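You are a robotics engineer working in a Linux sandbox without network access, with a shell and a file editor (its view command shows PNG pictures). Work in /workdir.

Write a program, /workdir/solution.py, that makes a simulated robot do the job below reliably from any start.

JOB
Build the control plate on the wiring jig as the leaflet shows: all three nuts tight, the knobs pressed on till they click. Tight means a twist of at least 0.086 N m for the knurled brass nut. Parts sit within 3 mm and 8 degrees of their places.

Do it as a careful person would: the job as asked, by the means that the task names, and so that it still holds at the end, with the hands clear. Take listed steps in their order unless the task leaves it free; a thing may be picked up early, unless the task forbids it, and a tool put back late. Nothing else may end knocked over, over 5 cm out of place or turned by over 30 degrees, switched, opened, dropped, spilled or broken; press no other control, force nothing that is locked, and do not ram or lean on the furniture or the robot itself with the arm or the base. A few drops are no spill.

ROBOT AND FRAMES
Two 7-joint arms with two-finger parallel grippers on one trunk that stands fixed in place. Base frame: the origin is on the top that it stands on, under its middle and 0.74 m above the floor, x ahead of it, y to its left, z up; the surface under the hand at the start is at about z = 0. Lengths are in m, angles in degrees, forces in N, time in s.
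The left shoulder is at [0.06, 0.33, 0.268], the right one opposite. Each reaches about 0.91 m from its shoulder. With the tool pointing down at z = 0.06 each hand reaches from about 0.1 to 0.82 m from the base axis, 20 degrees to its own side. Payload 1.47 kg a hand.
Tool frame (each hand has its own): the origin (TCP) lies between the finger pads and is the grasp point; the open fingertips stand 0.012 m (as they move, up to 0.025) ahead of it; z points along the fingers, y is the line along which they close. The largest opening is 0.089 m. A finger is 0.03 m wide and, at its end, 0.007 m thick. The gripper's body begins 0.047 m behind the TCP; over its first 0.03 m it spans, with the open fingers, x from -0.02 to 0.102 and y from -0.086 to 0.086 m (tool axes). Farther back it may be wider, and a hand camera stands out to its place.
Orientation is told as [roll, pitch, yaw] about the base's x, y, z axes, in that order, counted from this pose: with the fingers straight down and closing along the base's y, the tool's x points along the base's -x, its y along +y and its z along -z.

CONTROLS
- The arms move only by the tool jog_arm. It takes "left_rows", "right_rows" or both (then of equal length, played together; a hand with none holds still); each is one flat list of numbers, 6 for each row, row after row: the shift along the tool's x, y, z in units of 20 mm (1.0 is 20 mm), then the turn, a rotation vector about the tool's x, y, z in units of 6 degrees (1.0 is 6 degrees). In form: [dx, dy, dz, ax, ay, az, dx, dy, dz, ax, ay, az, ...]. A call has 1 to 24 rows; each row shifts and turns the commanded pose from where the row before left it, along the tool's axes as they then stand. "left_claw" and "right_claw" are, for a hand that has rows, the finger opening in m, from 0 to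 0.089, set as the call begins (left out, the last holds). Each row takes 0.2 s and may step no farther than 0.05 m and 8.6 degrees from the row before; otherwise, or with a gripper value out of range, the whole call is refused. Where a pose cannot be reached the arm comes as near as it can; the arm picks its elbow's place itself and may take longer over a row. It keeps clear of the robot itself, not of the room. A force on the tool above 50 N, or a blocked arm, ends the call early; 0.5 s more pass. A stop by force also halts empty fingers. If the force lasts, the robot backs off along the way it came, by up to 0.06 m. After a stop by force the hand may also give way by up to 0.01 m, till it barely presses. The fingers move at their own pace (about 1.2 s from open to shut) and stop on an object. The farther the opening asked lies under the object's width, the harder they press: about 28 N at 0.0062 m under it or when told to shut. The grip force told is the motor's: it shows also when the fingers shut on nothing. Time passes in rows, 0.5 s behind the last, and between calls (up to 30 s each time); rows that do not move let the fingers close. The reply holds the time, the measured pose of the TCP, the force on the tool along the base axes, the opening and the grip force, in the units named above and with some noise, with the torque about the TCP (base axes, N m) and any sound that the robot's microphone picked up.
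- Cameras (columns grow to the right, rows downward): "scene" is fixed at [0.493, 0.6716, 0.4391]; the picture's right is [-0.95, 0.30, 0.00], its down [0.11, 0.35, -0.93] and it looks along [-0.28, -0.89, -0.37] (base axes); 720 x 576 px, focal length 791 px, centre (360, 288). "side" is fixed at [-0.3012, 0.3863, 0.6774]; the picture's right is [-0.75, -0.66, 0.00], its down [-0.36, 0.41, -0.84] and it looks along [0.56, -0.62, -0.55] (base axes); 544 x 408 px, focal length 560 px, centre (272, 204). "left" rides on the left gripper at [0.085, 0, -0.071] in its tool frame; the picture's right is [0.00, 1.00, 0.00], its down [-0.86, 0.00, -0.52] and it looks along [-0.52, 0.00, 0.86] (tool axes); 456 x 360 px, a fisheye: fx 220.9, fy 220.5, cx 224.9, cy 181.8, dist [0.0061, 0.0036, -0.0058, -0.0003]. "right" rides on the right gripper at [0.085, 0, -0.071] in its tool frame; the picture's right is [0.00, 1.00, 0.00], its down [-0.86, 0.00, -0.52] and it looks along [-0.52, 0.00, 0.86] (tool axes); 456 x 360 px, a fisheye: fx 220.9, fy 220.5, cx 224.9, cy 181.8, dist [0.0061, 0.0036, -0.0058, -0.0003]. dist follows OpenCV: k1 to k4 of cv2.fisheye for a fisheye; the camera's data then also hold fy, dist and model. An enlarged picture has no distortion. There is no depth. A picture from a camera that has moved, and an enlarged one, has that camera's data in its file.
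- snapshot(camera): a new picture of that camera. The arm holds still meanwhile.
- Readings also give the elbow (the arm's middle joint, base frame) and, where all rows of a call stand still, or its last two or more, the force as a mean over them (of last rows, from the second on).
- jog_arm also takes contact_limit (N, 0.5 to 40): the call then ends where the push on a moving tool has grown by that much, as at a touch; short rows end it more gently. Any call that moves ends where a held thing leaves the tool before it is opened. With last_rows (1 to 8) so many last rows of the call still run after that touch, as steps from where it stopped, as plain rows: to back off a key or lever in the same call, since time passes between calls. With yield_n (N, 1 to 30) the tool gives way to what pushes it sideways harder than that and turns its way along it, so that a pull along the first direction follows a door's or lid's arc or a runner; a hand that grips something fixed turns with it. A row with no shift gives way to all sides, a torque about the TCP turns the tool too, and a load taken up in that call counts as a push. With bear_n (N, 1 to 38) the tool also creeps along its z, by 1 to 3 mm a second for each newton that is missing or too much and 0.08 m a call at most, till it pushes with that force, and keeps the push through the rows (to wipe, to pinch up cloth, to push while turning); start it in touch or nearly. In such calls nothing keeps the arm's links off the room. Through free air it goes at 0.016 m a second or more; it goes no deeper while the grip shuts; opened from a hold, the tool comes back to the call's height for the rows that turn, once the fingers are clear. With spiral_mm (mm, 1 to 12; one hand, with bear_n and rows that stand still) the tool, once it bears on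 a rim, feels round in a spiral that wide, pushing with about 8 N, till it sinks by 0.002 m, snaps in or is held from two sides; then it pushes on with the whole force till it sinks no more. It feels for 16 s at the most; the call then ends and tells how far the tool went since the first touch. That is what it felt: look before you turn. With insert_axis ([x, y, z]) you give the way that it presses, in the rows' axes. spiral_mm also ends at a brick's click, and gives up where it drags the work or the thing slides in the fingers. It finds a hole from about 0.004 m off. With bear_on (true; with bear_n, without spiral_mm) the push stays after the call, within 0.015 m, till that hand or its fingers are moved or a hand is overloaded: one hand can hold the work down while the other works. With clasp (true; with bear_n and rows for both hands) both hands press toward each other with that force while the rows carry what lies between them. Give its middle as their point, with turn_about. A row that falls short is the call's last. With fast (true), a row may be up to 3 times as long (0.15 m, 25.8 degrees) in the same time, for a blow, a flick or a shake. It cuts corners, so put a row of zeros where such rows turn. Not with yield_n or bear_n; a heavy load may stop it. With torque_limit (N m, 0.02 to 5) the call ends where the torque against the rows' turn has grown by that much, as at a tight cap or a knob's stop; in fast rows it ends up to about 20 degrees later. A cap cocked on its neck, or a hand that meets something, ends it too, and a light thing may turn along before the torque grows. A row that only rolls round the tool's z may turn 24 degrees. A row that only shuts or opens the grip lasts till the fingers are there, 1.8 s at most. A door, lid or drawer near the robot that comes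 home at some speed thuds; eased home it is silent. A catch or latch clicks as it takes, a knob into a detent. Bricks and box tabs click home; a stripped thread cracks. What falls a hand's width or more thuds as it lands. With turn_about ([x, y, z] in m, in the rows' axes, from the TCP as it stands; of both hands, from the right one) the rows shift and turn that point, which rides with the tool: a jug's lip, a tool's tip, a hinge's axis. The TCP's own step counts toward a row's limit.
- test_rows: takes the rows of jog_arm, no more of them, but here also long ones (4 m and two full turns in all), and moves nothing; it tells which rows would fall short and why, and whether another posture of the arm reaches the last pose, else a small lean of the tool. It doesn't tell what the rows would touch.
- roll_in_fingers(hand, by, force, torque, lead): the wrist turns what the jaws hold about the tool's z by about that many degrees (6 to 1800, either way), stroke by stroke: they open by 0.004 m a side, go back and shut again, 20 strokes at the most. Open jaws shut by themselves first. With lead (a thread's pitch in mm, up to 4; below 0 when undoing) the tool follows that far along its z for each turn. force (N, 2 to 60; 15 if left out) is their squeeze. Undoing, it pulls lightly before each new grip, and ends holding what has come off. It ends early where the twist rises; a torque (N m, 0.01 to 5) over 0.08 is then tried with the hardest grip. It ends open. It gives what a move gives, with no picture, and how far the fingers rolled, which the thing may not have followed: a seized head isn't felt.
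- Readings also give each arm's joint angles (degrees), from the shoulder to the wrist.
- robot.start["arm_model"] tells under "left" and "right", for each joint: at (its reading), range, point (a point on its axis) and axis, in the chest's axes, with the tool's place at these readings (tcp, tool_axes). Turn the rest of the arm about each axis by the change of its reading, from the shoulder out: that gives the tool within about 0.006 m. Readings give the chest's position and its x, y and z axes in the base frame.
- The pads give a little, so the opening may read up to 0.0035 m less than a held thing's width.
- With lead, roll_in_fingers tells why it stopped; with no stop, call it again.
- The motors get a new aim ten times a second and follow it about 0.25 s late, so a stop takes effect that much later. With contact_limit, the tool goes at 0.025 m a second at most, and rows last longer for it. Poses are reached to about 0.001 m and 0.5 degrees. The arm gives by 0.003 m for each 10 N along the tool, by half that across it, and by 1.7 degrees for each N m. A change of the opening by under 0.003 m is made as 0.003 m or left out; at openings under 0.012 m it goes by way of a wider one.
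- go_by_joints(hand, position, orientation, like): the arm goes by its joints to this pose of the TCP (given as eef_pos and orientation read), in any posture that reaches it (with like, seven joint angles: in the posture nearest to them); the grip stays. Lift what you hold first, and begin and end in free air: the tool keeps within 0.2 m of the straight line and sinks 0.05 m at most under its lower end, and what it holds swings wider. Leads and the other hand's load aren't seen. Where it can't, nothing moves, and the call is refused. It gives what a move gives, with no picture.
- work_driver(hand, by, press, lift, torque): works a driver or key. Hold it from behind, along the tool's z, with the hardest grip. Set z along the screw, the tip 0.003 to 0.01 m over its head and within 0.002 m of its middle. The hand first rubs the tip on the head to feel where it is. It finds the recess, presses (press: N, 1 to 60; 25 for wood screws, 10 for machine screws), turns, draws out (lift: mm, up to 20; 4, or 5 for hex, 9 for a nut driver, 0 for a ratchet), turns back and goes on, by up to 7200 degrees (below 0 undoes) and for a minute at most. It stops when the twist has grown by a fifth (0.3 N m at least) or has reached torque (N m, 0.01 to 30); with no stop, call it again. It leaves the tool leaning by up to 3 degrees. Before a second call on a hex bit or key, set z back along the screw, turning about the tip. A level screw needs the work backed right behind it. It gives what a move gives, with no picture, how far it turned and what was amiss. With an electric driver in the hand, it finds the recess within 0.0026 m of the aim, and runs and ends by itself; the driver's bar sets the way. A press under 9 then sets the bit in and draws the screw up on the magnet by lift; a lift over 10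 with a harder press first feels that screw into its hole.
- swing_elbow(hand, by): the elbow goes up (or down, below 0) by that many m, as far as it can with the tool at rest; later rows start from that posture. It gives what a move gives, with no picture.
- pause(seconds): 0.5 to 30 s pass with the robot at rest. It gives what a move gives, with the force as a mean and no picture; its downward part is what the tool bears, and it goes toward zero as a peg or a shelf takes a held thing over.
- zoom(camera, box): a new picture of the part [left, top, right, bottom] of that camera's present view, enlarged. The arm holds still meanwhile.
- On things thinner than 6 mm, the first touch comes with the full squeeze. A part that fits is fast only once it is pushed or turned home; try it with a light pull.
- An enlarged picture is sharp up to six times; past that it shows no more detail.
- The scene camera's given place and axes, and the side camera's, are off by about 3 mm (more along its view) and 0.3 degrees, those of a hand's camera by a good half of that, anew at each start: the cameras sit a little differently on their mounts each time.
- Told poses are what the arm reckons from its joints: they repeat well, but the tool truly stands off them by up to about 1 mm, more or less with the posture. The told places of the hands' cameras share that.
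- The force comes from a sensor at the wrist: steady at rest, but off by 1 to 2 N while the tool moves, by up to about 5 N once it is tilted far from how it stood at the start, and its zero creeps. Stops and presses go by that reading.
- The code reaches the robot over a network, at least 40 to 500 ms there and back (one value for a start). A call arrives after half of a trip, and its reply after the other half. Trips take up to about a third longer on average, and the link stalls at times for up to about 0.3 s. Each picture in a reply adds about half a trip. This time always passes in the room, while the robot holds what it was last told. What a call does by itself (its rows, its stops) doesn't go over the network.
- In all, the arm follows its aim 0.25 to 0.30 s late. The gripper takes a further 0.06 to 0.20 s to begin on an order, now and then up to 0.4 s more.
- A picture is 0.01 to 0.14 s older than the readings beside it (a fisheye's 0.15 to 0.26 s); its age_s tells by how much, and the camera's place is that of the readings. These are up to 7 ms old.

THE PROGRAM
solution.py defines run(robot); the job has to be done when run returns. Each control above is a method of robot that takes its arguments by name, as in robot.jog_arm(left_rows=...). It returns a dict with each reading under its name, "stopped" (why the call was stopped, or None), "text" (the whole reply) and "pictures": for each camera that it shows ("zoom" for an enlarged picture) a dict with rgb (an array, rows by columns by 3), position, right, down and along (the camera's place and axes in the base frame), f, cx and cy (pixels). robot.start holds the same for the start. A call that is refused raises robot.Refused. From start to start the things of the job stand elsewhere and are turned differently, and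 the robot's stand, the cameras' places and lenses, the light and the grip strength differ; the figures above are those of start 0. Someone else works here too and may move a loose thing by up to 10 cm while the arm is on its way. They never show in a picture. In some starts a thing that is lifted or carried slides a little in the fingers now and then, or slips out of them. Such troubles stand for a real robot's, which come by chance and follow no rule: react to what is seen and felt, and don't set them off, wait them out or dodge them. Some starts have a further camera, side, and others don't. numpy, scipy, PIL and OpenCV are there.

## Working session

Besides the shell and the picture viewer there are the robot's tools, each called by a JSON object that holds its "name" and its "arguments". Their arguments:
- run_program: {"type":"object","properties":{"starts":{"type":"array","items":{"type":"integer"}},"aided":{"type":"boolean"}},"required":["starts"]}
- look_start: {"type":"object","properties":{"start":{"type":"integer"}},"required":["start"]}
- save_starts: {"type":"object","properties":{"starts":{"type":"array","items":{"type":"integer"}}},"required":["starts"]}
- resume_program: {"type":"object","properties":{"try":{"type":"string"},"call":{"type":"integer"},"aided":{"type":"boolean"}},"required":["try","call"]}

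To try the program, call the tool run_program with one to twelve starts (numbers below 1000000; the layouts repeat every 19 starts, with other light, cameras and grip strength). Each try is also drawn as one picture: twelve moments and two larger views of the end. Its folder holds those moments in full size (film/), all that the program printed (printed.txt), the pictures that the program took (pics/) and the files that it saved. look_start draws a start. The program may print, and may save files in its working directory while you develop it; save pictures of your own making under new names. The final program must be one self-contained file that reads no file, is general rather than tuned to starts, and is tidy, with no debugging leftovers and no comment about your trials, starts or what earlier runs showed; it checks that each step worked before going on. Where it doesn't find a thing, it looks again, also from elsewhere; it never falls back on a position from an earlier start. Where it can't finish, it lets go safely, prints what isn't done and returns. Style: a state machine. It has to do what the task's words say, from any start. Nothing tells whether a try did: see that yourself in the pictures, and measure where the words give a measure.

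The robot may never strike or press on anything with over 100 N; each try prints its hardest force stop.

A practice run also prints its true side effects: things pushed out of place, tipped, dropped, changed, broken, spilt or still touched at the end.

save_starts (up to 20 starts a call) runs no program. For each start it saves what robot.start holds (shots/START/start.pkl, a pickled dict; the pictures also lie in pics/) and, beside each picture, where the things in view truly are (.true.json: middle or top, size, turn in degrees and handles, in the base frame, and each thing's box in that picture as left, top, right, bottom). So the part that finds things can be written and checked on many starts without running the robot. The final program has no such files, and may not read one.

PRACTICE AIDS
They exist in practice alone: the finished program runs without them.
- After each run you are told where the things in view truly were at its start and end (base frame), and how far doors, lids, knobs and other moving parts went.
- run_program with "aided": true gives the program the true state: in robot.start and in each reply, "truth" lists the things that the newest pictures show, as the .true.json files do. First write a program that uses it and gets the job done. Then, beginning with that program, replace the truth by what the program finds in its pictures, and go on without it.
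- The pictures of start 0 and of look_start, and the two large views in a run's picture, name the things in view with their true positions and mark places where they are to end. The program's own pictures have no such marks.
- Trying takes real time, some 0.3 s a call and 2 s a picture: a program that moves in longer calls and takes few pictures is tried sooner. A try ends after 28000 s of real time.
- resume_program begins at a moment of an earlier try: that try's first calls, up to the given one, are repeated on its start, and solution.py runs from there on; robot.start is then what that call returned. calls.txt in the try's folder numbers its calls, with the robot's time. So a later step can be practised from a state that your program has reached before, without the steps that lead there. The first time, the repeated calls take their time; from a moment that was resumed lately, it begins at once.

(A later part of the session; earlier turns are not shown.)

```bash
cd /workdir; cat src/10_head.py src/20_arm.py
```

```text
"""Builds the control plate on the wiring jig: pots, plate, nuts, knobs.

The left hand does the assembly and finds everything with its own camera; the
right hand only fetches what the left cannot reach.  Lengths are in mm, angles
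in degrees, forces in N, all in the base frame unless a name says otherwise.
"""
from dataclasses import dataclass, field, replace
from functools import cached_property, lru_cache
from itertools import chain, product

import cv2
import numpy as np
from scipy.ndimage import minimum_filter1d
from scipy.spatial.transform import Rotation

UP = np.array([0.0, 0.0, 1.0])


class Trouble(Exception):
    """A step did not work out; the state machine decides what comes next."""


def turn(axis, degrees):
    return Rotation.from_euler(axis, degrees, degrees=True).as_matrix()


def swivel(vector):
    """The rotation matrix of a rotation vector in radians."""
    return Rotation.from_rotvec(vector).as_matrix()


def bearing(vector):
    return float(np.degrees(np.arctan2(vector[1], vector[0])))


def level(degrees):
    """The level unit vector with this bearing."""
    return np.array([np.cos(np.radians(degrees)), np.sin(np.radians(degrees)), 0.0])


def wrap(degrees, period=360.0):
    return (degrees + period / 2) % period - period / 2


def apart(a, b):
    """The distance of two points, seen from above."""
    return float(np.hypot(a[0] - b[0], a[1] - b[1]))


def at_height(point, z):
    return np.array([point[0], point[1], z], float)


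def along_ray(eye, point, z):
    """The point at height z that looks, from the eye, to be where this one is."""
    return eye + (point - eye) * (z - eye[2]) / (point[2] - eye[2])


# ------------------------------------------------------------------ the arms

SHOULDER = {"left": np.array([60.0, 330.0, 268.0]), "right": np.array([60.0, -330.0, 268.0])}
FINGERS_DOWN = np.diag([-1.0, 1.0, -1.0])
CAMERA_PLACE = np.array([85.0, 0.0, -71.0])
GIVE = np.array([0.15, 0.15, 0.3])      # mm by which the arm yields to a newton, across and along the fingers
STILL = np.zeros(6)             # a row that does not move
TIP = 25.4                      # how far the fingertips stand ahead of the TCP when nearly shut


def tip_ahead(opening):
    return float(np.interp(opening, [0, 10, 20, 30, 40, 60, 89], [24.7, 25.3, 25.5, 25.1, 24.5, 21.5, 12.4]))


@dataclass
class Pose:
    """A TCP pose with level jaws: the yaw, then a tilt about the closing line."""
    p: np.ndarray
    yaw: float
    tilt: float = 0.0

    @property
    def R(self):
        return turn("z", self.yaw) @ turn("y", self.tilt) @ FINGERS_DOWN

    def shifted(self, by):
        return replace(self, p=self.p + by)

    def at_height(self, z):
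        return replace(self, p=at_height(self.p, z))

    @staticmethod
    def placing(tool_point, point, yaw, tilt=0.0):
        """The pose that puts a point given in tool axes at a point of the room."""
        pose = Pose(np.asarray(point, float), yaw, tilt)
        return pose.shifted(-pose.R @ tool_point)


class Arm:
    """One arm with its gripper and camera; it keeps track of the commanded pose."""

    def __init__(self, robot, name, readings):
        self.robot, self.name, self.readings = robot, name, readings
        self.shoulder = SHOULDER[name]
        camera = robot.start["pictures"][name]
        self.lens = {key: camera[key] for key in ("f", "cx", "cy", "dist")}
        self.view_size = np.array(camera["rgb"].shape[1::-1], float)
        self.camera_place = (1000 * np.array(camera["position"]) - self.p) @ self.R
        self.camera_axes = np.array([camera[axis] for axis in ("right", "down", "along")]) @ self.R
        self.mount = np.zeros(6)    # camera's error: shift (mm) and turn (rad) in its own axes
        self.heard = []
        self.resync()

    def read(self, what):
        return np.array(self.readings[f"{self.name}_{what}"], float)

    @property
    def p(self):
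        return 1000 * self.read("eef_pos")

    @property
    def R(self):
        return turn("xyz", self.read("orientation")) @ FINGERS_DOWN

    @property
    def opening(self):
        return 1000 * float(self.read("width"))

    @property
    def squeezing(self):
        return float(self.read("finger_force")) > 8 and self.opening > 2.5

    @property
    def pose(self):
        """The commanded pose, its yaw counted the way that the wrist is wound."""
        p, R = self.aim
        yaw = bearing(R[:, 1]) - 90
        wrist = self.read("joint angles")[6] * (1 if self.name == "left" else -1)
        wound = bearing(p - self.shoulder) + 180 + wrist
        tilt = np.degrees(np.arctan2(R[2, 0], -R[2, 2]))
        return Pose(p.copy(), wound + wrap(yaw - wound), float(tilt))

    def resync(self):
        self.aim = (self.p, self.R)

    def call(self, control, **arguments):
        """Runs a control that moves this arm; returns the reply."""
        reply = getattr(self.robot, control)(**arguments)
        self.readings.update(reply)
        self.heard += [line for line in reply["text"].splitlines() if line.startswith("heard")]
        return reply

    def winding(self, pose):
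        """The pose's yaw from the arm's heading; the wrist allows 5 to 355."""
        return (pose.yaw - bearing(pose.p - self.shoulder)) % 360

    def path(self, poses, step, turn_step=7.0):
        """Small steps through the poses, turning the way that the wrist allows."""
        steps, last = [], self.pose
        for pose in poses:
            yaw = bearing(pose.p - self.shoulder) + self.winding(pose)
            angle = np.hypot(yaw - last.yaw, pose.tilt - last.tilt)
            count = int(np.ceil(max(np.linalg.norm(pose.p - last.p) / step, angle / turn_step, 1)))
            steps += [Pose(last.p + k * (pose.p - last.p), last.yaw + k * (yaw - last.yaw),
                           last.tilt + k * (pose.tilt - last.tilt)) for k in np.arange(1, count + 1) / count]
            last = steps[-1]
        return steps

    def rows(self, steps):
        rows, (p, R) = [], self.aim
        for pose in steps:
            spin = Rotation.from_matrix(R.T @ pose.R).as_rotvec(degrees=True)
            rows.append(np.r_[R.T @ (pose.p - p) / 20, spin / 6])
            p, R = pose.p, pose.R
        return rows

    def shifts(self, way, step):
        """Rows that shift the tool this way without turning it."""
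        count = max(1, int(np.ceil(np.linalg.norm(way) / step)))
        return [np.r_[self.aim[1].T @ way / count / 20, 0, 0, 0]] * count

    def astray(self, mm, degrees):
        """Whether the tool is farther than this from the commanded pose."""
        p, R = self.aim
        return np.linalg.norm(p - self.p) > mm or np.degrees(Rotation.from_matrix(R.T @ self.R).magnitude()) > degrees

    def may_reach(self, pose):
        """A quick guess whether the pose is within the arm's span and the wrist's range."""
        flange = pose.p - 247 * pose.R[:, 2]
        outward = level(bearing(flange - self.shoulder))
        across = outward - pose.R[:, 2] * (outward @ pose.R[:, 2])
        wrist = flange - 76 * across / max(np.linalg.norm(across), 1e-6) - self.shoulder
        return 125 < np.hypot(*wrist[:2]) and np.linalg.norm(wrist) < 640 and 15 < self.winding(pose) < 345

    def reaches(self, *poses):
        """Whether the arm can go through these poses, clear of the robot itself."""
        rows = self.rows(self.path(poses, 400, 60))
        try:
            reply = self.robot.test_rows(**{f"{self.name}_rows": np.ravel(rows).tolist()})
        except self.robot.Refused:
            return False
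        return reply["text"].startswith("every row is in reach")

    def jog(self, rows, opening=None, **options):
        """Plays up to 24 rows; returns why they were stopped, or None."""
        if opening is not None:
            options[f"{self.name}_claw"] = opening / 1000
        stop = self.call("jog_arm", **{f"{self.name}_rows": np.ravel(rows).tolist()}, **options)["stopped"]
        start, R = self.aim
        p = start
        for row in rows:
            p, R = p + 20 * R @ row[:3], R @ swivel(np.radians(6 * row[3:]))
        if stop and "on the row's line" in stop:
            way = (p - start) / max(np.linalg.norm(p - start), 1e-9)
            p = start + way * (way @ (self.p - start))
        self.aim = (p, R)
        if stop and "on the row's line" not in stop:
            self.resync()
        return stop

    def move(self, *poses, step=36.0, opening=None):
        """Goes through the poses in free air."""
        steps, mends = self.path(poses, step), 0
        while steps:
            stop = self.jog(self.rows(steps[:23]) + [STILL], opening)
            steps = steps[23:]
            if stop or self.astray(12, 4) or mends == 3 and self.astray(3.5, 1.5):
                log("move", stop, self.p, self.aim[0], mends) #D
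                self.resync()
                raise Trouble(f"the {self.name} arm was stopped: {stop or 'it fell short'}")
            if self.astray(1.8, 0.7):
                self.resync()
                mends += not steps
                steps = self.path(steps[:1] or poses[-1:], step) + steps[1:] if mends <= 3 else []

    def strive(self, *poses):
        """Goes toward each pose in turn, a little at a time, as far as the arm can."""
        for pose in poses:
            for _ in range(12):
                steps = self.path([pose], 30)
                self.jog(self.rows(steps[:6]) + [STILL])
                self.resync()
                if len(steps) <= 6:
                    break

    @property
    def contorted(self):
        """Whether the wrist has flipped over, which takes away the usual range of its winding."""
        joints = self.read("joint angles")
        return joints[5] < 0 or abs(joints[4]) > 100

    def take_plain_posture(self, pose):
        """Goes by the joints to an upright pose high over the table, the elbow up and the wrist unflipped."""
        side = 1 if self.name == "left" else -1
        like = [-side * bearing(pose.p - self.shoulder), -14, 0, 107, 0, 87, side * (self.winding(pose) - 180)]
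        try:
            self.call("go_by_joints", hand=self.name, position=(pose.p / 1000).tolist(),
                      orientation=[0, 0, wrap(pose.yaw)], like=like)
        except self.robot.Refused as refusal:
            print(f"The {self.name} arm keeps its posture: {refusal}")
        self.resync()
        log("posture", self.read("joint angles"), self.p) #D

    def grip(self, opening):
        self.jog([STILL], opening)

    def look(self, points):
        """An enlarged picture that takes in these points of the room, once the arm is at rest."""
        self.call("pause", seconds=0.5)
        q = ((np.asarray(points, float) - self.p) @ self.R - self.camera_place) @ self.camera_axes.T
        off_axis = np.maximum(np.hypot(q[:, 0], q[:, 1]), 1e-9)
        angle = np.arctan2(off_axis, q[:, 2])
        radius = angle * (1 + np.polyval(np.r_[self.lens["dist"][::-1], 0], angle ** 2))
        pixels = [self.lens["cx"], self.lens["cy"]] + self.lens["f"] * q[:, :2] * (radius / off_axis)[:, None]
        size = self.view_size
        half = np.clip(np.ptp(pixels, axis=0).max() / 2, size[0] / 12, size[1] / 2)
        middle = np.clip((pixels.min(0) + pixels.max(0)) / 2, half, size - half)
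        reply = self.robot.zoom(camera=self.name, box=np.r_[middle - half, middle + half].tolist())
        return Picture(reply["pictures"]["zoom"], self)

    def look_at(self, point, radius):
        return self.look(np.asarray(point) + radius * np.r_[np.eye(3), -np.eye(3)])

    def settle(self, pose, within=0.3, tries=5):
        """Goes to the pose and trims away what the joints' friction leaves of the way."""
        aim = pose
        for _ in range(tries):
            self.move(aim)
            miss = self.p - pose.p
            if np.hypot(*miss[:2]) < within:
                break
            aim = aim.shifted(-0.6 * miss)

    def feel(self, way, limit=3.0, step=2.5):
        """Goes this way slowly; tells whether it touched something."""
        rows = self.shifts(way, step)
        for first in range(0, len(rows), 24):
            stop = self.jog(rows[first:first + 24], contact_limit=limit)
            if stop and "as much as was asked" not in stop:
                raise Trouble(f"the {self.name} arm was stopped: {stop}")
            if stop:
                return True
        return False

    def bear(self, force, **options):
        """Pushes along the fingers with this force; with spiral_mm it feels for a hole meanwhile."""
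        self.jog([STILL] * 3, bear_n=force, **options)
        self.resync()

    def push(self, forces, done):
        """From a touch, presses straight down with each force in turn till done() holds, and lets off again.

        Each step also steers out the sideways force that comes of the arm's give.
        """
        touch = self.aim[0]
        for force in forces:
            if done():
                break
            miss = force * UP - self.read("force")
            stop = self.jog(self.shifts(-np.clip(GIVE * miss, -2, 2), 2) + [STILL] * 2)
            log(f"  pushed {force} {self.p - touch} aim {self.aim[0] - touch} {self.read('force')} {self.heard} {stop}") #D
            if stop:
                break
        self.jog(self.shifts(touch + 3 * UP - self.aim[0], 4) + [STILL])

    def twist(self, degrees, step, **options):
        """Rolls the tool about the fingers' line; tells whether a torque stopped it."""
        count = max(1, int(np.ceil(abs(degrees) / step)))
        before = self.pose.yaw #D
        stop = self.jog([np.array([0, 0, 0, 0, 0, degrees / count / 6])] * count + [STILL], **options)
        log(f"   twist {degrees} -> {before - self.pose.yaw:.0f} F {self.read('force')} T {1000 * self.read('ft_torque')} off {self.p - self.aim[0]} {stop}") #D
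        if stop and "torque" not in stop:
            raise Trouble(f"the {self.name} arm was stopped: {stop}")
        return bool(stop)

    def rise(self, height):
        """Goes straight up from wherever the tool is, also out of a push."""
        self.jog(self.shifts(height * UP, max(10, height / 20)) + [STILL])
        if self.astray(1.8, 0.7):
            self.resync()

    def in_hand(self, body):
        """A body of the room, told in the tool's axes."""
        return Body(body.shape, (body.p - self.p) @ self.R, self.R.T @ body.R)

    def in_room(self, held):
        return Body(held.shape, self.p + self.R @ held.p, self.R @ held.R)
```

```bash
cd /workdir; cat src/25_shapes.py src/30_picture.py
```

```text
# ------------------------------------------------------------------ the parts' shapes

PITCH = 45.0                    # from pocket to pocket, and from hole to hole
JIG_TOP, POCKET_FLOOR = 22.0, 13.0
POT_FACE, BUSHING_TOP, SHAFT_TOP = 13.7, 23.5, 33.5     # above the pot's bottom
PLATE_THICK, REST_TOP = 2.3, 14.1
NUT_HEIGHT, NUT_ON_PEG, BOARD_TOP = 6.0, 21.0, 14.0
KNOB_RADIUS, KNOB_HEIGHT = 9.35, 18.0
PLATE_DOWN = POCKET_FLOOR + POT_FACE
NUT_DOWN, NUT_LANDED = 29.3, 34.5           # heights of a nut's bottom: tight, and on the first thread
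KNOB_DOWN, KNOB_LANDED = 37.0, 38.2         # heights of a knob's bottom: clicked, and just put on
SLOTS = (0, -1, 1)              # the pockets, in pitches from the middle one


def corners(half_x, half_y, bottom, top):
    return np.array(list(product((-half_x, half_x), (-half_y, half_y), (bottom, top))), float)


def ring(radius, z, centre=(0, 0), arc=(0, 360), count=32):
    """Points on a level circle, each with its tangent."""
    a = np.radians(arc[0] + (np.arange(count) + 0.5) * (arc[1] - arc[0]) / count)
    c, s = np.cos(a), np.sin(a)
    return np.c_[centre[0] + radius * c, centre[1] + radius * s, z + 0 * a, -s, c, 0 * a]


def line(a, b, count=8):
    a, b = np.array(a, float), np.array(b, float)
    along = (np.arange(count)[:, None] + 0.5) / count
    return np.c_[a + along * (b - a), np.tile((b - a) / np.linalg.norm(b - a), (count, 1))]


def enters_box(start, way, low, high):
    """Whether each ray passes through the box."""
    way = np.where(abs(way) < 1e-9, 1e-9, way)
    t0, t1 = (np.array(low) - start) / way, (np.array(high) - start) / way
    return np.maximum(np.minimum(t0, t1).max(1), 0) < np.maximum(t0, t1).min(1)


def enters_cylinder(start, way, radius, bottom, top):
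    rise = np.where(abs(way[:, 2]) < 1e-9, 1e-9, way[:, 2])
    t0, t1 = (bottom - start[:, 2]) / rise, (top - start[:, 2]) / rise
    first, last = np.maximum(np.minimum(t0, t1), 0), np.maximum(t0, t1)
    nearest = -(start[:, :2] * way[:, :2]).sum(1) / np.maximum((way[:, :2] ** 2).sum(1), 1e-9)
    closest = start[:, :2] + np.clip(nearest, first, last)[:, None] * way[:, :2]
    return (first < last) & (np.hypot(*closest.T) < radius)


def flanks(band, eye):
    """The two contour lines of a band (radius, z, radius, z) about the z axis, seen from the eye."""
    r0, z0, r1, z1 = band
    cosine = (r0 + (r1 - r0) / (z1 - z0) * (eye[2] - z0)) / max(np.hypot(*eye[:2]), 1e-6)
    if abs(cosine) > 0.9:
        return []
    count = int(np.ceil(np.hypot(r1 - r0, z1 - z0) / 1.4))
    ways = [level(bearing(eye) + side * np.degrees(np.arccos(cosine))) for side in (-1, 1)]
    return [line(at_height(r0 * way, z0), at_height(r1 * way, z1), count) for way in ways]


@dataclass(eq=False)
class Shape:
    """The edges of a part in its own axes, and the solids that it is made of."""
    edges: list = field(default_factory=list)
    bands: list = field(default_factory=list)           # round walls, seen by their contours
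    cylinders: list = field(default_factory=list)       # radius, bottom, top, about the z axis
    boxes: list = field(default_factory=list)           # low corner, high corner

    @cached_property
    def hull(self):
        """Points on the outside of the solids."""
        rims = [ring(radius, z, count=24)[:, :3] for radius, *ends in self.cylinders for z in ends]
        grids = [list(product(*[np.linspace(a, b, int(np.ceil((b - a) / 8)) + 1) for a, b in zip(*box)]))
                 for box in self.boxes]
        return np.concatenate(rims + grids)

    def outline(self, eye):
        """The edge points and tangents that are seen from the eye."""
        edges = np.concatenate(self.edges + [side for band in self.bands for side in flanks(band, eye)])
        seen = ~self.hides(edges[:, :3], eye)
        return edges[seen, :3], edges[seen, 3:]

    def distance(self, points):
        """How far each point is from the solids."""
        radius, z = np.hypot(points[..., 0], points[..., 1]), points[..., 2]
        gaps = [np.hypot(np.maximum(radius - r, 0), np.maximum(np.maximum(bottom - z, z - top), 0))
                for r, bottom, top in self.cylinders]
        gaps += [np.linalg.norm(points - np.clip(points, low, high), axis=-1) for low, high in self.boxes]
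        return np.min(gaps, axis=0)

    def hides(self, points, eye, skin=0.15):
        hidden = np.zeros(len(points), bool)
        for radius, bottom, top in self.cylinders:
            hidden |= enters_cylinder(points, eye - points, radius - skin, bottom + skin, top - skin)
        for low, high in self.boxes:
            hidden |= enters_box(points, eye - points, np.add(low, skin), np.subtract(high, skin))
        return hidden


def jig_shape():
    """The origin lies on the top, in the middle pocket; the slots point along x."""
    edges = []
    for y in (-PITCH, 0, PITCH):
        edges += [ring(12.6, -0.7, (0, y), (47, 313), 24), line([24.9, y - 7.6, -0.7], [24.9, y + 7.6, -0.7], 5)]
        edges += [line([10.5, y + side, -0.7], [24, y + side, -0.7], 4) for side in (-8.65, 8.65)]
    for side in (-1, 1):
        edges += [line([38 * side, -92, 0], [38 * side, 92, 0], 24),
                  line([-32, 99.5 * side, 0], [32, 99.5 * side, 0], 10)]
        edges += [ring(3.6, 0.3, (26 * side, y), count=10) for y in (-88, 88)]
    return Shape(edges, boxes=[([-38, -99.5, -JIG_TOP], [38, 99.5, -0.7])])


def pot_shape(lugs=True):
    """The origin lies in the middle of the bottom; the lugs point along x."""
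    edges = [ring(12.0, 0.2), ring(12.2, 10.0), ring(12.2, 11.5), ring(11.2, POT_FACE),
             ring(4.5, POT_FACE, count=12), ring(4.5, BUSHING_TOP, count=12), ring(2.3, SHAFT_TOP, count=10)]
    cylinders = [(12.0, 0, 10), (12.2, 10, 11.5), (11.2, 11.5, POT_FACE),
                 (4.5, POT_FACE, BUSHING_TOP), (3.0, BUSHING_TOP, SHAFT_TOP - 0.6)]
    bands = [(12.0, 1, 12.0, 9), (4.5, 14.7, 4.5, 22.5), (3.0, 24.5, 3.0, 32)]
    if not lugs:
        return Shape(edges, bands, cylinders)
    edges += [line([10.5, y, 11.5], [16.5, y, 11.5], 5) for y in (-8, 8)] + [line([16.5, -8, 11.5], [16.5, 8, 11.5])]
    for y in (-6, 0, 6):
        edges.append(line([22, y - 1.75, 5.3], [22, y + 1.75, 5.3], 3))
        edges += [line([17, y + side, 5.3], [22, y + side, 5.3], 3) for side in (-1.75, 1.75)]
    return Shape(edges, bands, cylinders, [([0, -8, 10], [16.5, 8, 11.5]), ([14, -7.7, 4.8], [22, 7.7, 5.3])])


def rest_shape():
    """Two feet and a low spine; the origin lies between the feet's tops, and the spine runs along y."""
    edges = []
    for side in (-1, 1):
        edges += [line([-28, 61 * side, 0], [28, 61 * side, 0], 10), line([8 * side, -45, -10], [8 * side, 45, -10], 14)]
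        for y in (-1, 1):
            edges += [line([10 * side, 49 * y, 0], [28 * side, 49 * y, 0], 4),
                      line([28 * side, 49 * y, 0], [28 * side, 61 * y, 0], 3)]
    feet = [([-28, y - 6, -REST_TOP], [28, y + 6, 0]) for y in (-55, 55)]
    return Shape(edges, boxes=feet + [([-8, -55, -REST_TOP], [8, 55, -10])])


def plate_shape():
    """The origin lies under the middle hole; the plate's length runs along y."""
    z = PLATE_THICK
    edges = [ring(5.0, z, (0, y), count=16) for y in (-PITCH, 0, PITCH)]
    for side in (-1, 1):
        edges += [ring(1.9, z, (0, 74 * side), count=6), ring(17, z, (0, 66 * side), (0, 180 * side), 14),
                  line([17 * side, -66, z], [17 * side, 66, z], 30)]
    return Shape(edges, boxes=[([-17, -70, 0], [17, 70, z]), ([-11, -79, 0], [11, 79, z])])


JIG, POT, POT_BODY, PLATE, REST = jig_shape(), pot_shape(), pot_shape(lugs=False), plate_shape(), rest_shape()
NUT = Shape([ring(7.97, NUT_HEIGHT), ring(4.81, NUT_HEIGHT, count=24), ring(8.1, 0), ring(4.81, 0, count=24)],
            [(8.15, 0.5, 8.15, 5.5)], [(7.9, 0, NUT_HEIGHT)])
KNOB = Shape([ring(9.15, 0), ring(3.3, 0), ring(8.8, 16.2)],
             [(KNOB_RADIUS, 0.5, KNOB_RADIUS, 13.5), (8.5, 16.35, 5.5, 17.5), (5.5, 17.5, 0.5, 18.3)],
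             [(KNOB_RADIUS, 0.3, 13.5), (8.8, 0, 16.2), (5.5, 16.2, 17.5)])
STEM = Shape([ring(4.5, BUSHING_TOP, count=16), ring(2.3, SHAFT_TOP, count=12), ring(5.0, 16.2, count=16)],
             [(4.5, 17, 4.5, 22.5), (3.0, 24.5, 3.0, 32)], [(4.5, 16.2, BUSHING_TOP), (3.0, BUSHING_TOP, SHAFT_TOP - 0.6)])
SHAFT = Shape([ring(2.3, SHAFT_TOP, count=16)], [(3.0, 28.5, 3.0, 32.5)], [(3.0, BUSHING_TOP, SHAFT_TOP - 0.6)])
STEM_WITH_NUT = Shape([ring(7.97, 22.6), ring(4.81, 22.6), ring(2.3, SHAFT_TOP, count=12)],
                      [(3.0, 24.5, 3.0, 32)], [(7.9, 16.6, 22.6), (3.0, BUSHING_TOP, SHAFT_TOP - 0.6)])
PEG = Shape(cylinders=[(4.5, 0, 26)])


@dataclass
class Body:
    """A shape at a place."""
    shape: Shape
    p: np.ndarray
    R: np.ndarray = field(default_factory=lambda: np.eye(3))

    @property
    def yaw(self):
        return bearing(self.R[:, 0])

    @property
    def lean(self):
        return float(np.degrees(np.arccos(np.clip(self.R[2, 2], -1, 1))))

    @property
    def hull(self):
        return self.point(self.shape.hull)

    def shifted(self, by):
        return replace(self, p=self.p + by)

    def turned(self, degrees):
        return replace(self, R=self.R @ turn("z", degrees))

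    def point(self, own):
        return self.p + np.asarray(own, float) @ self.R.T

    def own(self, point):
        return (np.asarray(point, float) - self.p) @ self.R

    def distance(self, points):
        return self.shape.distance(self.own(points))


# ------------------------------------------------------------------ pictures

def direction_maps(slope_a, slope_b, slack):
    """For each of eight directions, how clear an edge across it lies within some pixels of each pixel."""
    across = [np.linalg.norm(slope_a * np.float32(np.cos(a)) + slope_b * np.float32(np.sin(a)), axis=2)
              for a in np.arange(8) * np.pi / 8]
    disc = cv2.getStructuringElement(cv2.MORPH_ELLIPSE, (2 * int(slack / 2) + 1,) * 2)
    maps = [np.clip((across[k] - across[k - 4] - 0.008) / 0.05, 0, 1) for k in range(8)]
    return np.array([cv2.GaussianBlur(cv2.dilate(one, disc), (0, 0), max(slack / 2, 0.6)) for one in maps])


def direction_of(normals):
    return np.round(np.arctan2(normals[:, 1], normals[:, 0]) * 8 / np.pi).astype(int) % 8


class Picture:
    """A pinhole picture from a hand's camera, and the fitting of shapes to its edges."""

    def __init__(self, shot, arm):
        self.rgb, self.arm, self.opening = shot["rgb"], arm, arm.opening
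        self.f, self.centre = shot["f"], np.array([shot["cx"], shot["cy"]]) - 0.5
        self.told_eye = 1000 * np.array(shot["position"])
        self.told_axes = np.array([shot["right"], shot["down"], shot["along"]])
        self.tool_axes = self.told_axes.T @ arm.camera_axes
        self.tcp = self.told_eye - self.tool_axes @ arm.camera_place
        self.size = np.array(self.rgb.shape[1::-1])
        logs = np.log(cv2.GaussianBlur(self.rgb.astype(np.float32), (0, 0), 1.0) + 25)
        self.slopes = cv2.Sobel(logs, -1, 1, 0) / 8, cv2.Sobel(logs, -1, 0, 1) / 8
        self.maps = {}

    @property
    def eye(self):
        return self.told_eye + self.arm.mount[:3] @ self.told_axes

    @property
    def axes(self):
        return swivel(self.arm.mount[3:]) @ self.told_axes

    def project(self, points):
        q = (points - self.eye) @ self.axes.T
        return self.centre + self.f * q[..., :2] / np.maximum(q[..., 2:], 1.0)

    def pixels_per_mm(self, point):
        return self.f / float((point - self.eye) @ self.axes[2])

    def shows(self, points):
        """Whether the points lie in the picture and are not behind the fingers."""
        pixels = self.project(points)
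        shown = ((pixels > 3) & (pixels < self.size - 4)).all(1)
        start, eye = (points - self.tcp) @ self.tool_axes, (self.eye - self.tcp) @ self.tool_axes
        inner, tip = self.opening / 2 - 0.3, tip_ahead(self.opening) + 0.7
        for side in (-1, 1):
            for thick, end in ((9.5, tip), (14, tip - 20), (36, tip - 42)):
                y = sorted([side * inner, side * (inner + thick)])
                shown &= ~enters_box(start, eye - start, [-16, y[0], -60], [16, y[1], end])
        return shown

    def outline(self, body, others=()):
        """The body's visible edge points, their pixels and the edges' normals in the picture."""
        points, tangents = body.shape.outline(body.own(self.eye))
        points, tangents = body.point(points), tangents @ body.R.T
        seen = self.shows(points)
        for other in others:
            seen &= ~other.shape.hides(other.own(points), other.own(self.eye), skin=-0.5)
        points, pixels = points[seen], self.project(points[seen])
        along = self.project(points + 0.1 * tangents[seen]) - pixels
        along /= np.maximum(np.linalg.norm(along, axis=1, keepdims=True), 1e-9)
        return points, pixels, along[:, ::-1] * [-1, 1]

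    def sample(self, image, pixels, mode=cv2.INTER_LINEAR):
        return cv2.remap(image, np.ascontiguousarray(pixels, np.float32), None, mode)

    def edges_near(self, pixels, normals, reach, scale):
        """For each pixel, the offset of the likeliest edge along its normal, and its clearness.

        The slopes are averaged over a millimetre of the edge, which quiets the picture's grain.
        """
        steps = np.arange(-reach - 0.5, reach + 0.6, 0.5)
        track = pixels[:, None] + steps[None, :, None] * normals[:, None]
        along = scale * normals[:, None, ::-1] * [1, -1]
        across = sum(self.sample(self.slopes[k], track + mm * along, cv2.INTER_CUBIC) * normals[:, k, None, None]
                     for k in (0, 1) for mm in (-0.6, -0.3, 0, 0.3, 0.6))
        across = np.linalg.norm(across, axis=2) / 5
        before, here, after = across[:, :-2], across[:, 1:-1], across[:, 2:]
        peaks = np.where((here >= before) & (here >= after), here, 0)
        best = np.argmax(np.sqrt(peaks) * np.exp(-0.7 * (steps[1:-1] / reach) ** 2), axis=1)
        at = np.arange(len(best)), best
        nudge = 0.25 * (after[at] - before[at]) / np.maximum(2 * here[at] - before[at] - after[at], 1e-6)
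        return steps[1:-1][best] + np.clip(nudge, -0.25, 0.25), np.clip((peaks[at] - 0.015) / 0.035, 0, 1)

    def support(self, body, others=()):
        """The share of the body's visible outline that lies on edges of the picture."""
        points, pixels, normals = self.outline(body, others)
        if len(points) < 12:
            return 0.0
        scale = self.pixels_per_mm(body.p)
        slack = max(1.0, 0.3 * scale)
        offsets, clearness = self.edges_near(pixels, normals, 2 * slack, scale)
        return float(np.mean(clearness * np.exp(-0.5 * (offsets / slack) ** 2)))

    def search(self, bodies, radius, step=1.0, others=()):
        """The best of these bodies, each tried at level shifts up to the radius, and its score."""
        grid = np.arange(-int(radius / step), int(radius / step) + 1) * step
        shifts = np.array([[x, y, 0] for x in grid for y in grid if np.hypot(x, y) <= radius])
        slack = round(2 * step * self.pixels_per_mm(bodies[0].p)) / 2
        if slack not in self.maps:
            self.maps[slack] = direction_maps(*self.slopes, slack)
        best, best_score = bodies[0], 0.0
        for body in bodies:
            points, _, normals = self.outline(body, others)
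            if len(points) < 12:
                continue
            pixels = np.clip(np.round(self.project(points + shifts[:, None])), 0, self.size - 1).astype(int)
            scores = self.maps[slack][direction_of(normals), pixels[..., 1], pixels[..., 0]].mean(1)
            if scores.max() > best_score:
                best, best_score = body.shifted(shifts[scores.argmax()]), float(scores.max())
        return best, best_score


def fit(pictures, body, doubt, reach=1.5, others=(), mount_doubt=np.zeros(6), axes=np.eye(3)):
    """Draws a body onto the pictures' edges.

    doubt says how far it may be off: three shifts (mm) and three turns (degrees) along the
    given axes.  With mount_doubt, the camera's mount is corrected as well.
    """
    arm = pictures[0].arm
    scale = np.r_[doubt[:3], np.radians(doubt[3:]), mount_doubt[:3], np.radians(mount_doubt[3:])]
    gone = np.zeros(12)
    for window in np.geomspace(reach, 0.3, 9):
        normal_matrix, pull = np.eye(12), -gone
        for picture in pictures:
            points, pixels, normals = picture.outline(body, others)
            if not len(points):
                continue
            span = max(1.5, window * picture.pixels_per_mm(body.p))
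            offsets, clearness = picture.edges_near(pixels, normals, span, picture.pixels_per_mm(body.p))
            q = (points - picture.eye) @ picture.axes.T
            by_q = picture.f / q[:, 2:] * np.c_[normals, -(normals * q[:, :2]).sum(1) / q[:, 2]]
            by_point = by_q @ picture.axes
            J = np.c_[by_point @ axes, np.cross(points - body.p, by_point) @ axes, -by_q, np.cross(q, by_q)] * scale
            weight = clearness / (1 + (offsets / (0.35 * span)) ** 2) / 2.0 ** 2
            normal_matrix = normal_matrix + J.T @ (J * weight[:, None])
            pull = pull + J.T @ (weight * offsets)
        change = np.linalg.solve(normal_matrix, pull)
        gone += change
        change *= scale
        body = replace(body, p=body.p + axes @ change[:3], R=swivel(axes @ change[3:6]) @ body.R)
        arm.mount = arm.mount + change[6:]
    return body
```

```bash
cd /workdir; cat src/40_survey.py; cat src/15_debug.py
```

```text
# ------------------------------------------------------------------ the survey of the table

MAP_ORIGIN, MAP_SIZE = np.array([-60.0, -540.0]), (680, 900)       # maps have a pixel per mm, rows along x
UNSEEN = (-2.0, 0.0, 0.0)       # the tint of places that no picture shows
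TILE = 125.0                    # half the side of the patch of table that one survey picture is for


def map_point(row, column, z):
    return at_height(MAP_ORIGIN + [row, column], z)


class Survey:
    """Pictures of the whole table from above, and what they show."""

    def __init__(self, tiles):
        self.tiles = tiles          # pairs of a patch's middle and its picture

    def picture_of(self, point):
        return min(self.tiles, key=lambda tile: apart(tile[0], point))[1]

    def patches(self, z):
        """Each picture redrawn from straight above for things at this height, with its window in the map."""
        for middle, picture in self.tiles:
            low = np.maximum(np.round(middle[:2] - TILE - MAP_ORIGIN), 0).astype(int)
            high = np.minimum(low + 2 * int(TILE), MAP_SIZE)
            x, y = np.meshgrid(*[np.arange(low[k], high[k]) + MAP_ORIGIN[k] for k in (0, 1)], indexing="ij")
            pixels = picture.project(np.stack([x, y, np.full_like(x, z)], -1))
            shown = ((pixels > 2) & (pixels < picture.size - 3)).all(-1)
            smooth = cv2.GaussianBlur(picture.rgb.astype(np.float32), (0, 0), 0.5 * picture.pixels_per_mm(middle))
            logs = np.log(picture.sample(smooth, np.clip(pixels, 0, picture.size - 1)) + 10)
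            yield picture, np.s_[low[0]:high[0], low[1]:high[1]], logs, shown

    def tints(self, z):
        """Like patches, but giving how much brighter, redder and yellower than the table each place is."""
        patches = [(picture, window, logs @ np.float32([[1, 1, 0], [0, -1, 1], [0, 0, -1]]), shown)
                   for picture, window, logs, shown in self.patches(z)]
        table = np.median(np.concatenate([tint[shown][::20] for _, _, tint, shown in patches]), axis=0)
        for picture, window, tint, shown in patches:
            wood = shown & (abs(tint - table)[..., 1:] < 0.07).all(-1)
            yield picture, window, tint - (np.median(tint[wood], axis=0) if wood.mean() > 0.1 else table), shown

    def tint_map(self, z):
        whole = np.full(MAP_SIZE + (3,), UNSEEN, np.float32)
        for _, window, tint, shown in self.tints(z):
            whole[window][shown] = tint[shown]
        return cv2.blur(whole, (3, 3))

    def flat_shape(self, shape, z, yaws, rolls=(0,)):
        """The place where a shape, with its origin at this height, fits best, and its score."""
        points, tangents = shape.outline(1e4 * UP)
        maps = np.zeros((8,) + MAP_SIZE, np.float32)
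        for _, window, logs, shown in self.patches(z + points[:, 2].mean()):
            found = direction_maps(cv2.Sobel(logs, -1, 0, 1) / 8, cv2.Sobel(logs, -1, 1, 0) / 8, 3) * shown
            maps[(slice(None),) + window] = np.maximum(maps[(slice(None),) + window], found)
        maps = np.pad(maps[:, ::2, ::2], ((0, 0), (60, 60), (60, 60)))
        rows, columns = MAP_SIZE[0] // 2, MAP_SIZE[1] // 2
        best, best_score = None, -1.0
        for roll, yaw in product(rolls, yaws):
            R = turn("yz", (roll, yaw))
            normals = np.cross(tangents @ R.T, UP)
            scores = np.zeros((rows, columns), np.float32)
            for (i, j, _), k in zip(np.round(points @ R.T / 2).astype(int) + 60, direction_of(normals)):
                scores += maps[k, i:i + rows, j:j + columns]
            if scores.max() / len(points) > best_score:
                row, column = np.unravel_index(scores.argmax(), scores.shape)
                best, best_score = Body(shape, map_point(2 * row, 2 * column, z), R), scores.max() / len(points)
        return fit([picture for _, picture in self.tiles], best, [2, 2, 0, 0, 0, 2], reach=2.5), float(best_score)

    def spots(self, kind):
        """Places whose colour stands out as this kind's does."""
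        weights, inner, outer, least, z = SPOT_LOOKS[kind]
        spots = []
        for picture, window, tint, shown in self.tints(z):
            look = np.pad(tint @ np.float32(weights), outer, mode="edge")
            rings = []
            for radius in (inner, outer):
                offsets = np.round(ring(radius, 0, count=16)[:, :2]).astype(int) + outer
                rings.append(np.sort([look[i:i + shown.shape[0], j:j + shown.shape[1]] for i, j in offsets], axis=0))
            strength = cv2.GaussianBlur(rings[0][3:10].mean(0) - rings[1][7:13].mean(0), (0, 0), 1.5)
            spots += self.peaks(strength * shown / least, picture, window, z)
        return self.strongest(spots)

    def oddities(self):
        """Places where something small stands out from its surroundings, whatever its colour."""
        spots = []
        for picture, window, logs, shown in self.patches(8):
            levels = np.uint8(np.clip(60 * logs - 100, 0, 255))
            odd = cv2.absdiff(levels, cv2.medianBlur(levels, 41)).max(2)
            spots += self.peaks(cv2.GaussianBlur(np.float32(np.minimum(odd, 20)), (0, 0), 5) * shown / 4, picture, window, 8)
        return self.strongest(spots)

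    @staticmethod
    def peaks(strength, picture, window, z):
        """The peaks over 1 in a patch's map: each one's strength, its point, and the picture."""
        found = np.argwhere((strength > 1) & (strength == cv2.dilate(strength, np.ones((15, 15), np.uint8))))
        return [(float(strength[row, column]), map_point(row + window[0].start, column + window[1].start, z), picture)
                for row, column in found if 8 < min(row, column, strength.shape[0] - row, strength.shape[1] - column)]

    @staticmethod
    def strongest(spots):
        kept = []
        for spot in sorted(spots, key=lambda spot: -spot[0]):
            if all(apart(spot[1], other[1]) > 14 for other in kept):
                kept.append(spot)
        return kept

    @staticmethod
    def blobs(mask, least_area):
        """The points, in mm, of each large patch of the mask."""
        mask = cv2.morphologyEx(mask.astype(np.uint8), cv2.MORPH_OPEN, np.ones((4, 4), np.uint8))
        count, labels, sizes, _ = cv2.connectedComponentsWithStats(mask)
        return [np.float32(np.argwhere(labels == k) + MAP_ORIGIN)
                for k in range(1, count) if sizes[k, cv2.CC_STAT_AREA] > least_area]

    def boards(self):
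        """The brown boards that lie on the table."""
        boards, tint = [], self.tint_map(BOARD_TOP - 3)
        for points in self.blobs((tint[..., 1] > 0.05) & (tint[..., 1] + tint[..., 2] > 0.17), 3500):
            middle, size, angle = cv2.minAreaRect(points)
            half = np.array(size) / 2 - 1
            boards.append(Body(Shape(boxes=[(np.r_[-half, 0], np.r_[half, BOARD_TOP])]),
                               at_height(middle, 0), turn("z", angle)))
        return boards

    def leaflets(self):
        """The leaflets that stand at the far side, each as a slab that leans back from its foot."""
        tint = self.tint_map(0)
        paper = (tint[..., 1] + tint[..., 2] < -0.12) & (tint[..., 0] > -0.8)
        paper[:, :int(-470 - MAP_ORIGIN[1])] = False
        leaflets = []
        for points in self.blobs(paper, 800):
            if points[:, 0].max() < 560 or np.ptp(points[:, 1]) < 25:
                continue
            front = points[np.unique(points[:, 1], return_index=True)[1]].astype(float)
            apart_by = len(front) // 3
            slope = np.median((front[apart_by:, 0] - front[:-apart_by, 0]) / apart_by)
            off = front[:, 0] - slope * front[:, 1]
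            foot = front[abs(off - np.median(off)) < 3]
            if len(foot) > 10:
                half = apart(foot[0], foot[-1]) / 2 + 10
                leaflets.append(Body(Shape(boxes=[([0, -half, -200], [150, half, 305])]),
                                     at_height((foot[0] + foot[-1]) / 2, 0),
                                     turn("z", -np.degrees(np.arctan(slope))) @ turn("y", 25)))
        return [one for one in leaflets if all(other.distance(one.p) > 0 for other in leaflets if other is not one)]

    def room(self, known):
        """A map of how far each place is from anything that is not bare table, leaving out the known bodies."""
        tint = self.tint_map(0)
        bare = (tint[..., 0] > -0.6) & (abs(tint[..., 1]) < 0.09) & (abs(tint[..., 2]) < 0.12)
        bare = cv2.morphologyEx(bare.astype(np.uint8), cv2.MORPH_CLOSE, np.ones((3, 3), np.uint8))
        for body in known:
            hull = cv2.convexHull(np.int32(body.hull[:, 1::-1] - MAP_ORIGIN[::-1]))
            cv2.polylines(cv2.fillConvexPoly(bare, hull, 1), [hull], True, 1, 24)
        return cv2.distanceTransform(np.pad(bare, 1), cv2.DIST_L2, 5)[1:-1, 1:-1]


# For each kind: the blend of tints that marks it, a radius on it and one around it, the least
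# contrast between the two, and the height at which it is looked for.
SPOT_LOOKS = {"pot": ([0, -0.5, -1], 6, 20, 0.12, 12.0),
              "nut": ([0, -1, 1], 6, 12, 0.15, 24.0),
              "knob": ([-1, 0, 0], 5, 17, 0.5, 12.0)}

np.set_printoptions(precision=1, suppress=True, linewidth=200) #D
SHOWN = [0] #D
def log(*words): #D
    with open("log.txt", "a") as f: print(*words, file=f) #D
def show(picture, tag, *bodies, others=()): #D
    im = picture.rgb[..., ::-1].copy(); SHOWN[0] += 1 #D
    for b in bodies: #D
        for a in picture.outline(b, others)[1]: cv2.circle(im, (int(a[0] * 16), int(a[1] * 16)), 12, (0, 255, 0), -1, cv2.LINE_AA, 4) #D
    cv2.imwrite(f"v{SHOWN[0]:03d}_{tag}.jpg", im); log(f"      [v{SHOWN[0]:03d}]") #D
def log_bench(b): #D
    for t in b.loose: log(f"  {t.kind} {t.posture} {t.body.lean:.0f} {t.middle} yaw {t.body.yaw:.0f} floor {t.floor:.0f} s{t.score:.2f}") #D
    log("  boards", [(x.p[:2].round().tolist(), (2 * x.shape.boxes[0][1][:2]).round().tolist()) for x in b.boards], "leaflets", [(x.p[:2].round().tolist(), round(x.yaw), round(x.shape.boxes[0][1][1])) for x in b.leaflets]) #D
import sys; sys.path.insert(0, "/workdir/dev"); import snap #D
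def truth(job, word, near=None, out=log): #D
    if "truth" in job.robot.start: #D
        for t in job.robot.snapshot(camera=job.arm.name)["truth"] + job.robot.snapshot(camera="scene")["truth"]: #D
            if word in t["name"] and (near is None or apart(1000 * np.array(t["centre"]), near) < 60): out("  truth", t["name"], t["centre"], t["yaw"], "tilt", t["tilt"]) #D
DROPS, DROPPED = {}, set() #D
def drop_test(job, way): #D
    key, arm = (job.thing.kind, job.slot), job.arm #D
    rng = np.random.default_rng(int(1000 * abs(job.bench.jig.p[1])) + int(10 * arm.readings["clock"])) #D
    if key in DROPPED or not DROPS: return #D
    DROPPED.add(key) #D
    if rng.random() > DROPS[key[0]]: return #D
    steps = arm.path(way, 36); k = int(rng.integers(1, len(steps) + 1)) #D
    arm.move(*steps[:k]); w = arm.opening #D
    stop = arm.jog(arm.rows(steps[k:k + 3] or steps[-1:]) + [STILL] * 2, w + 5) #D
    log(f"DROP {key} at {steps[k - 1].p} row {k}/{len(steps)}"); arm.grip(w - 10 if w > 10 else 0) #D
    raise Trouble("test drop") #D
```

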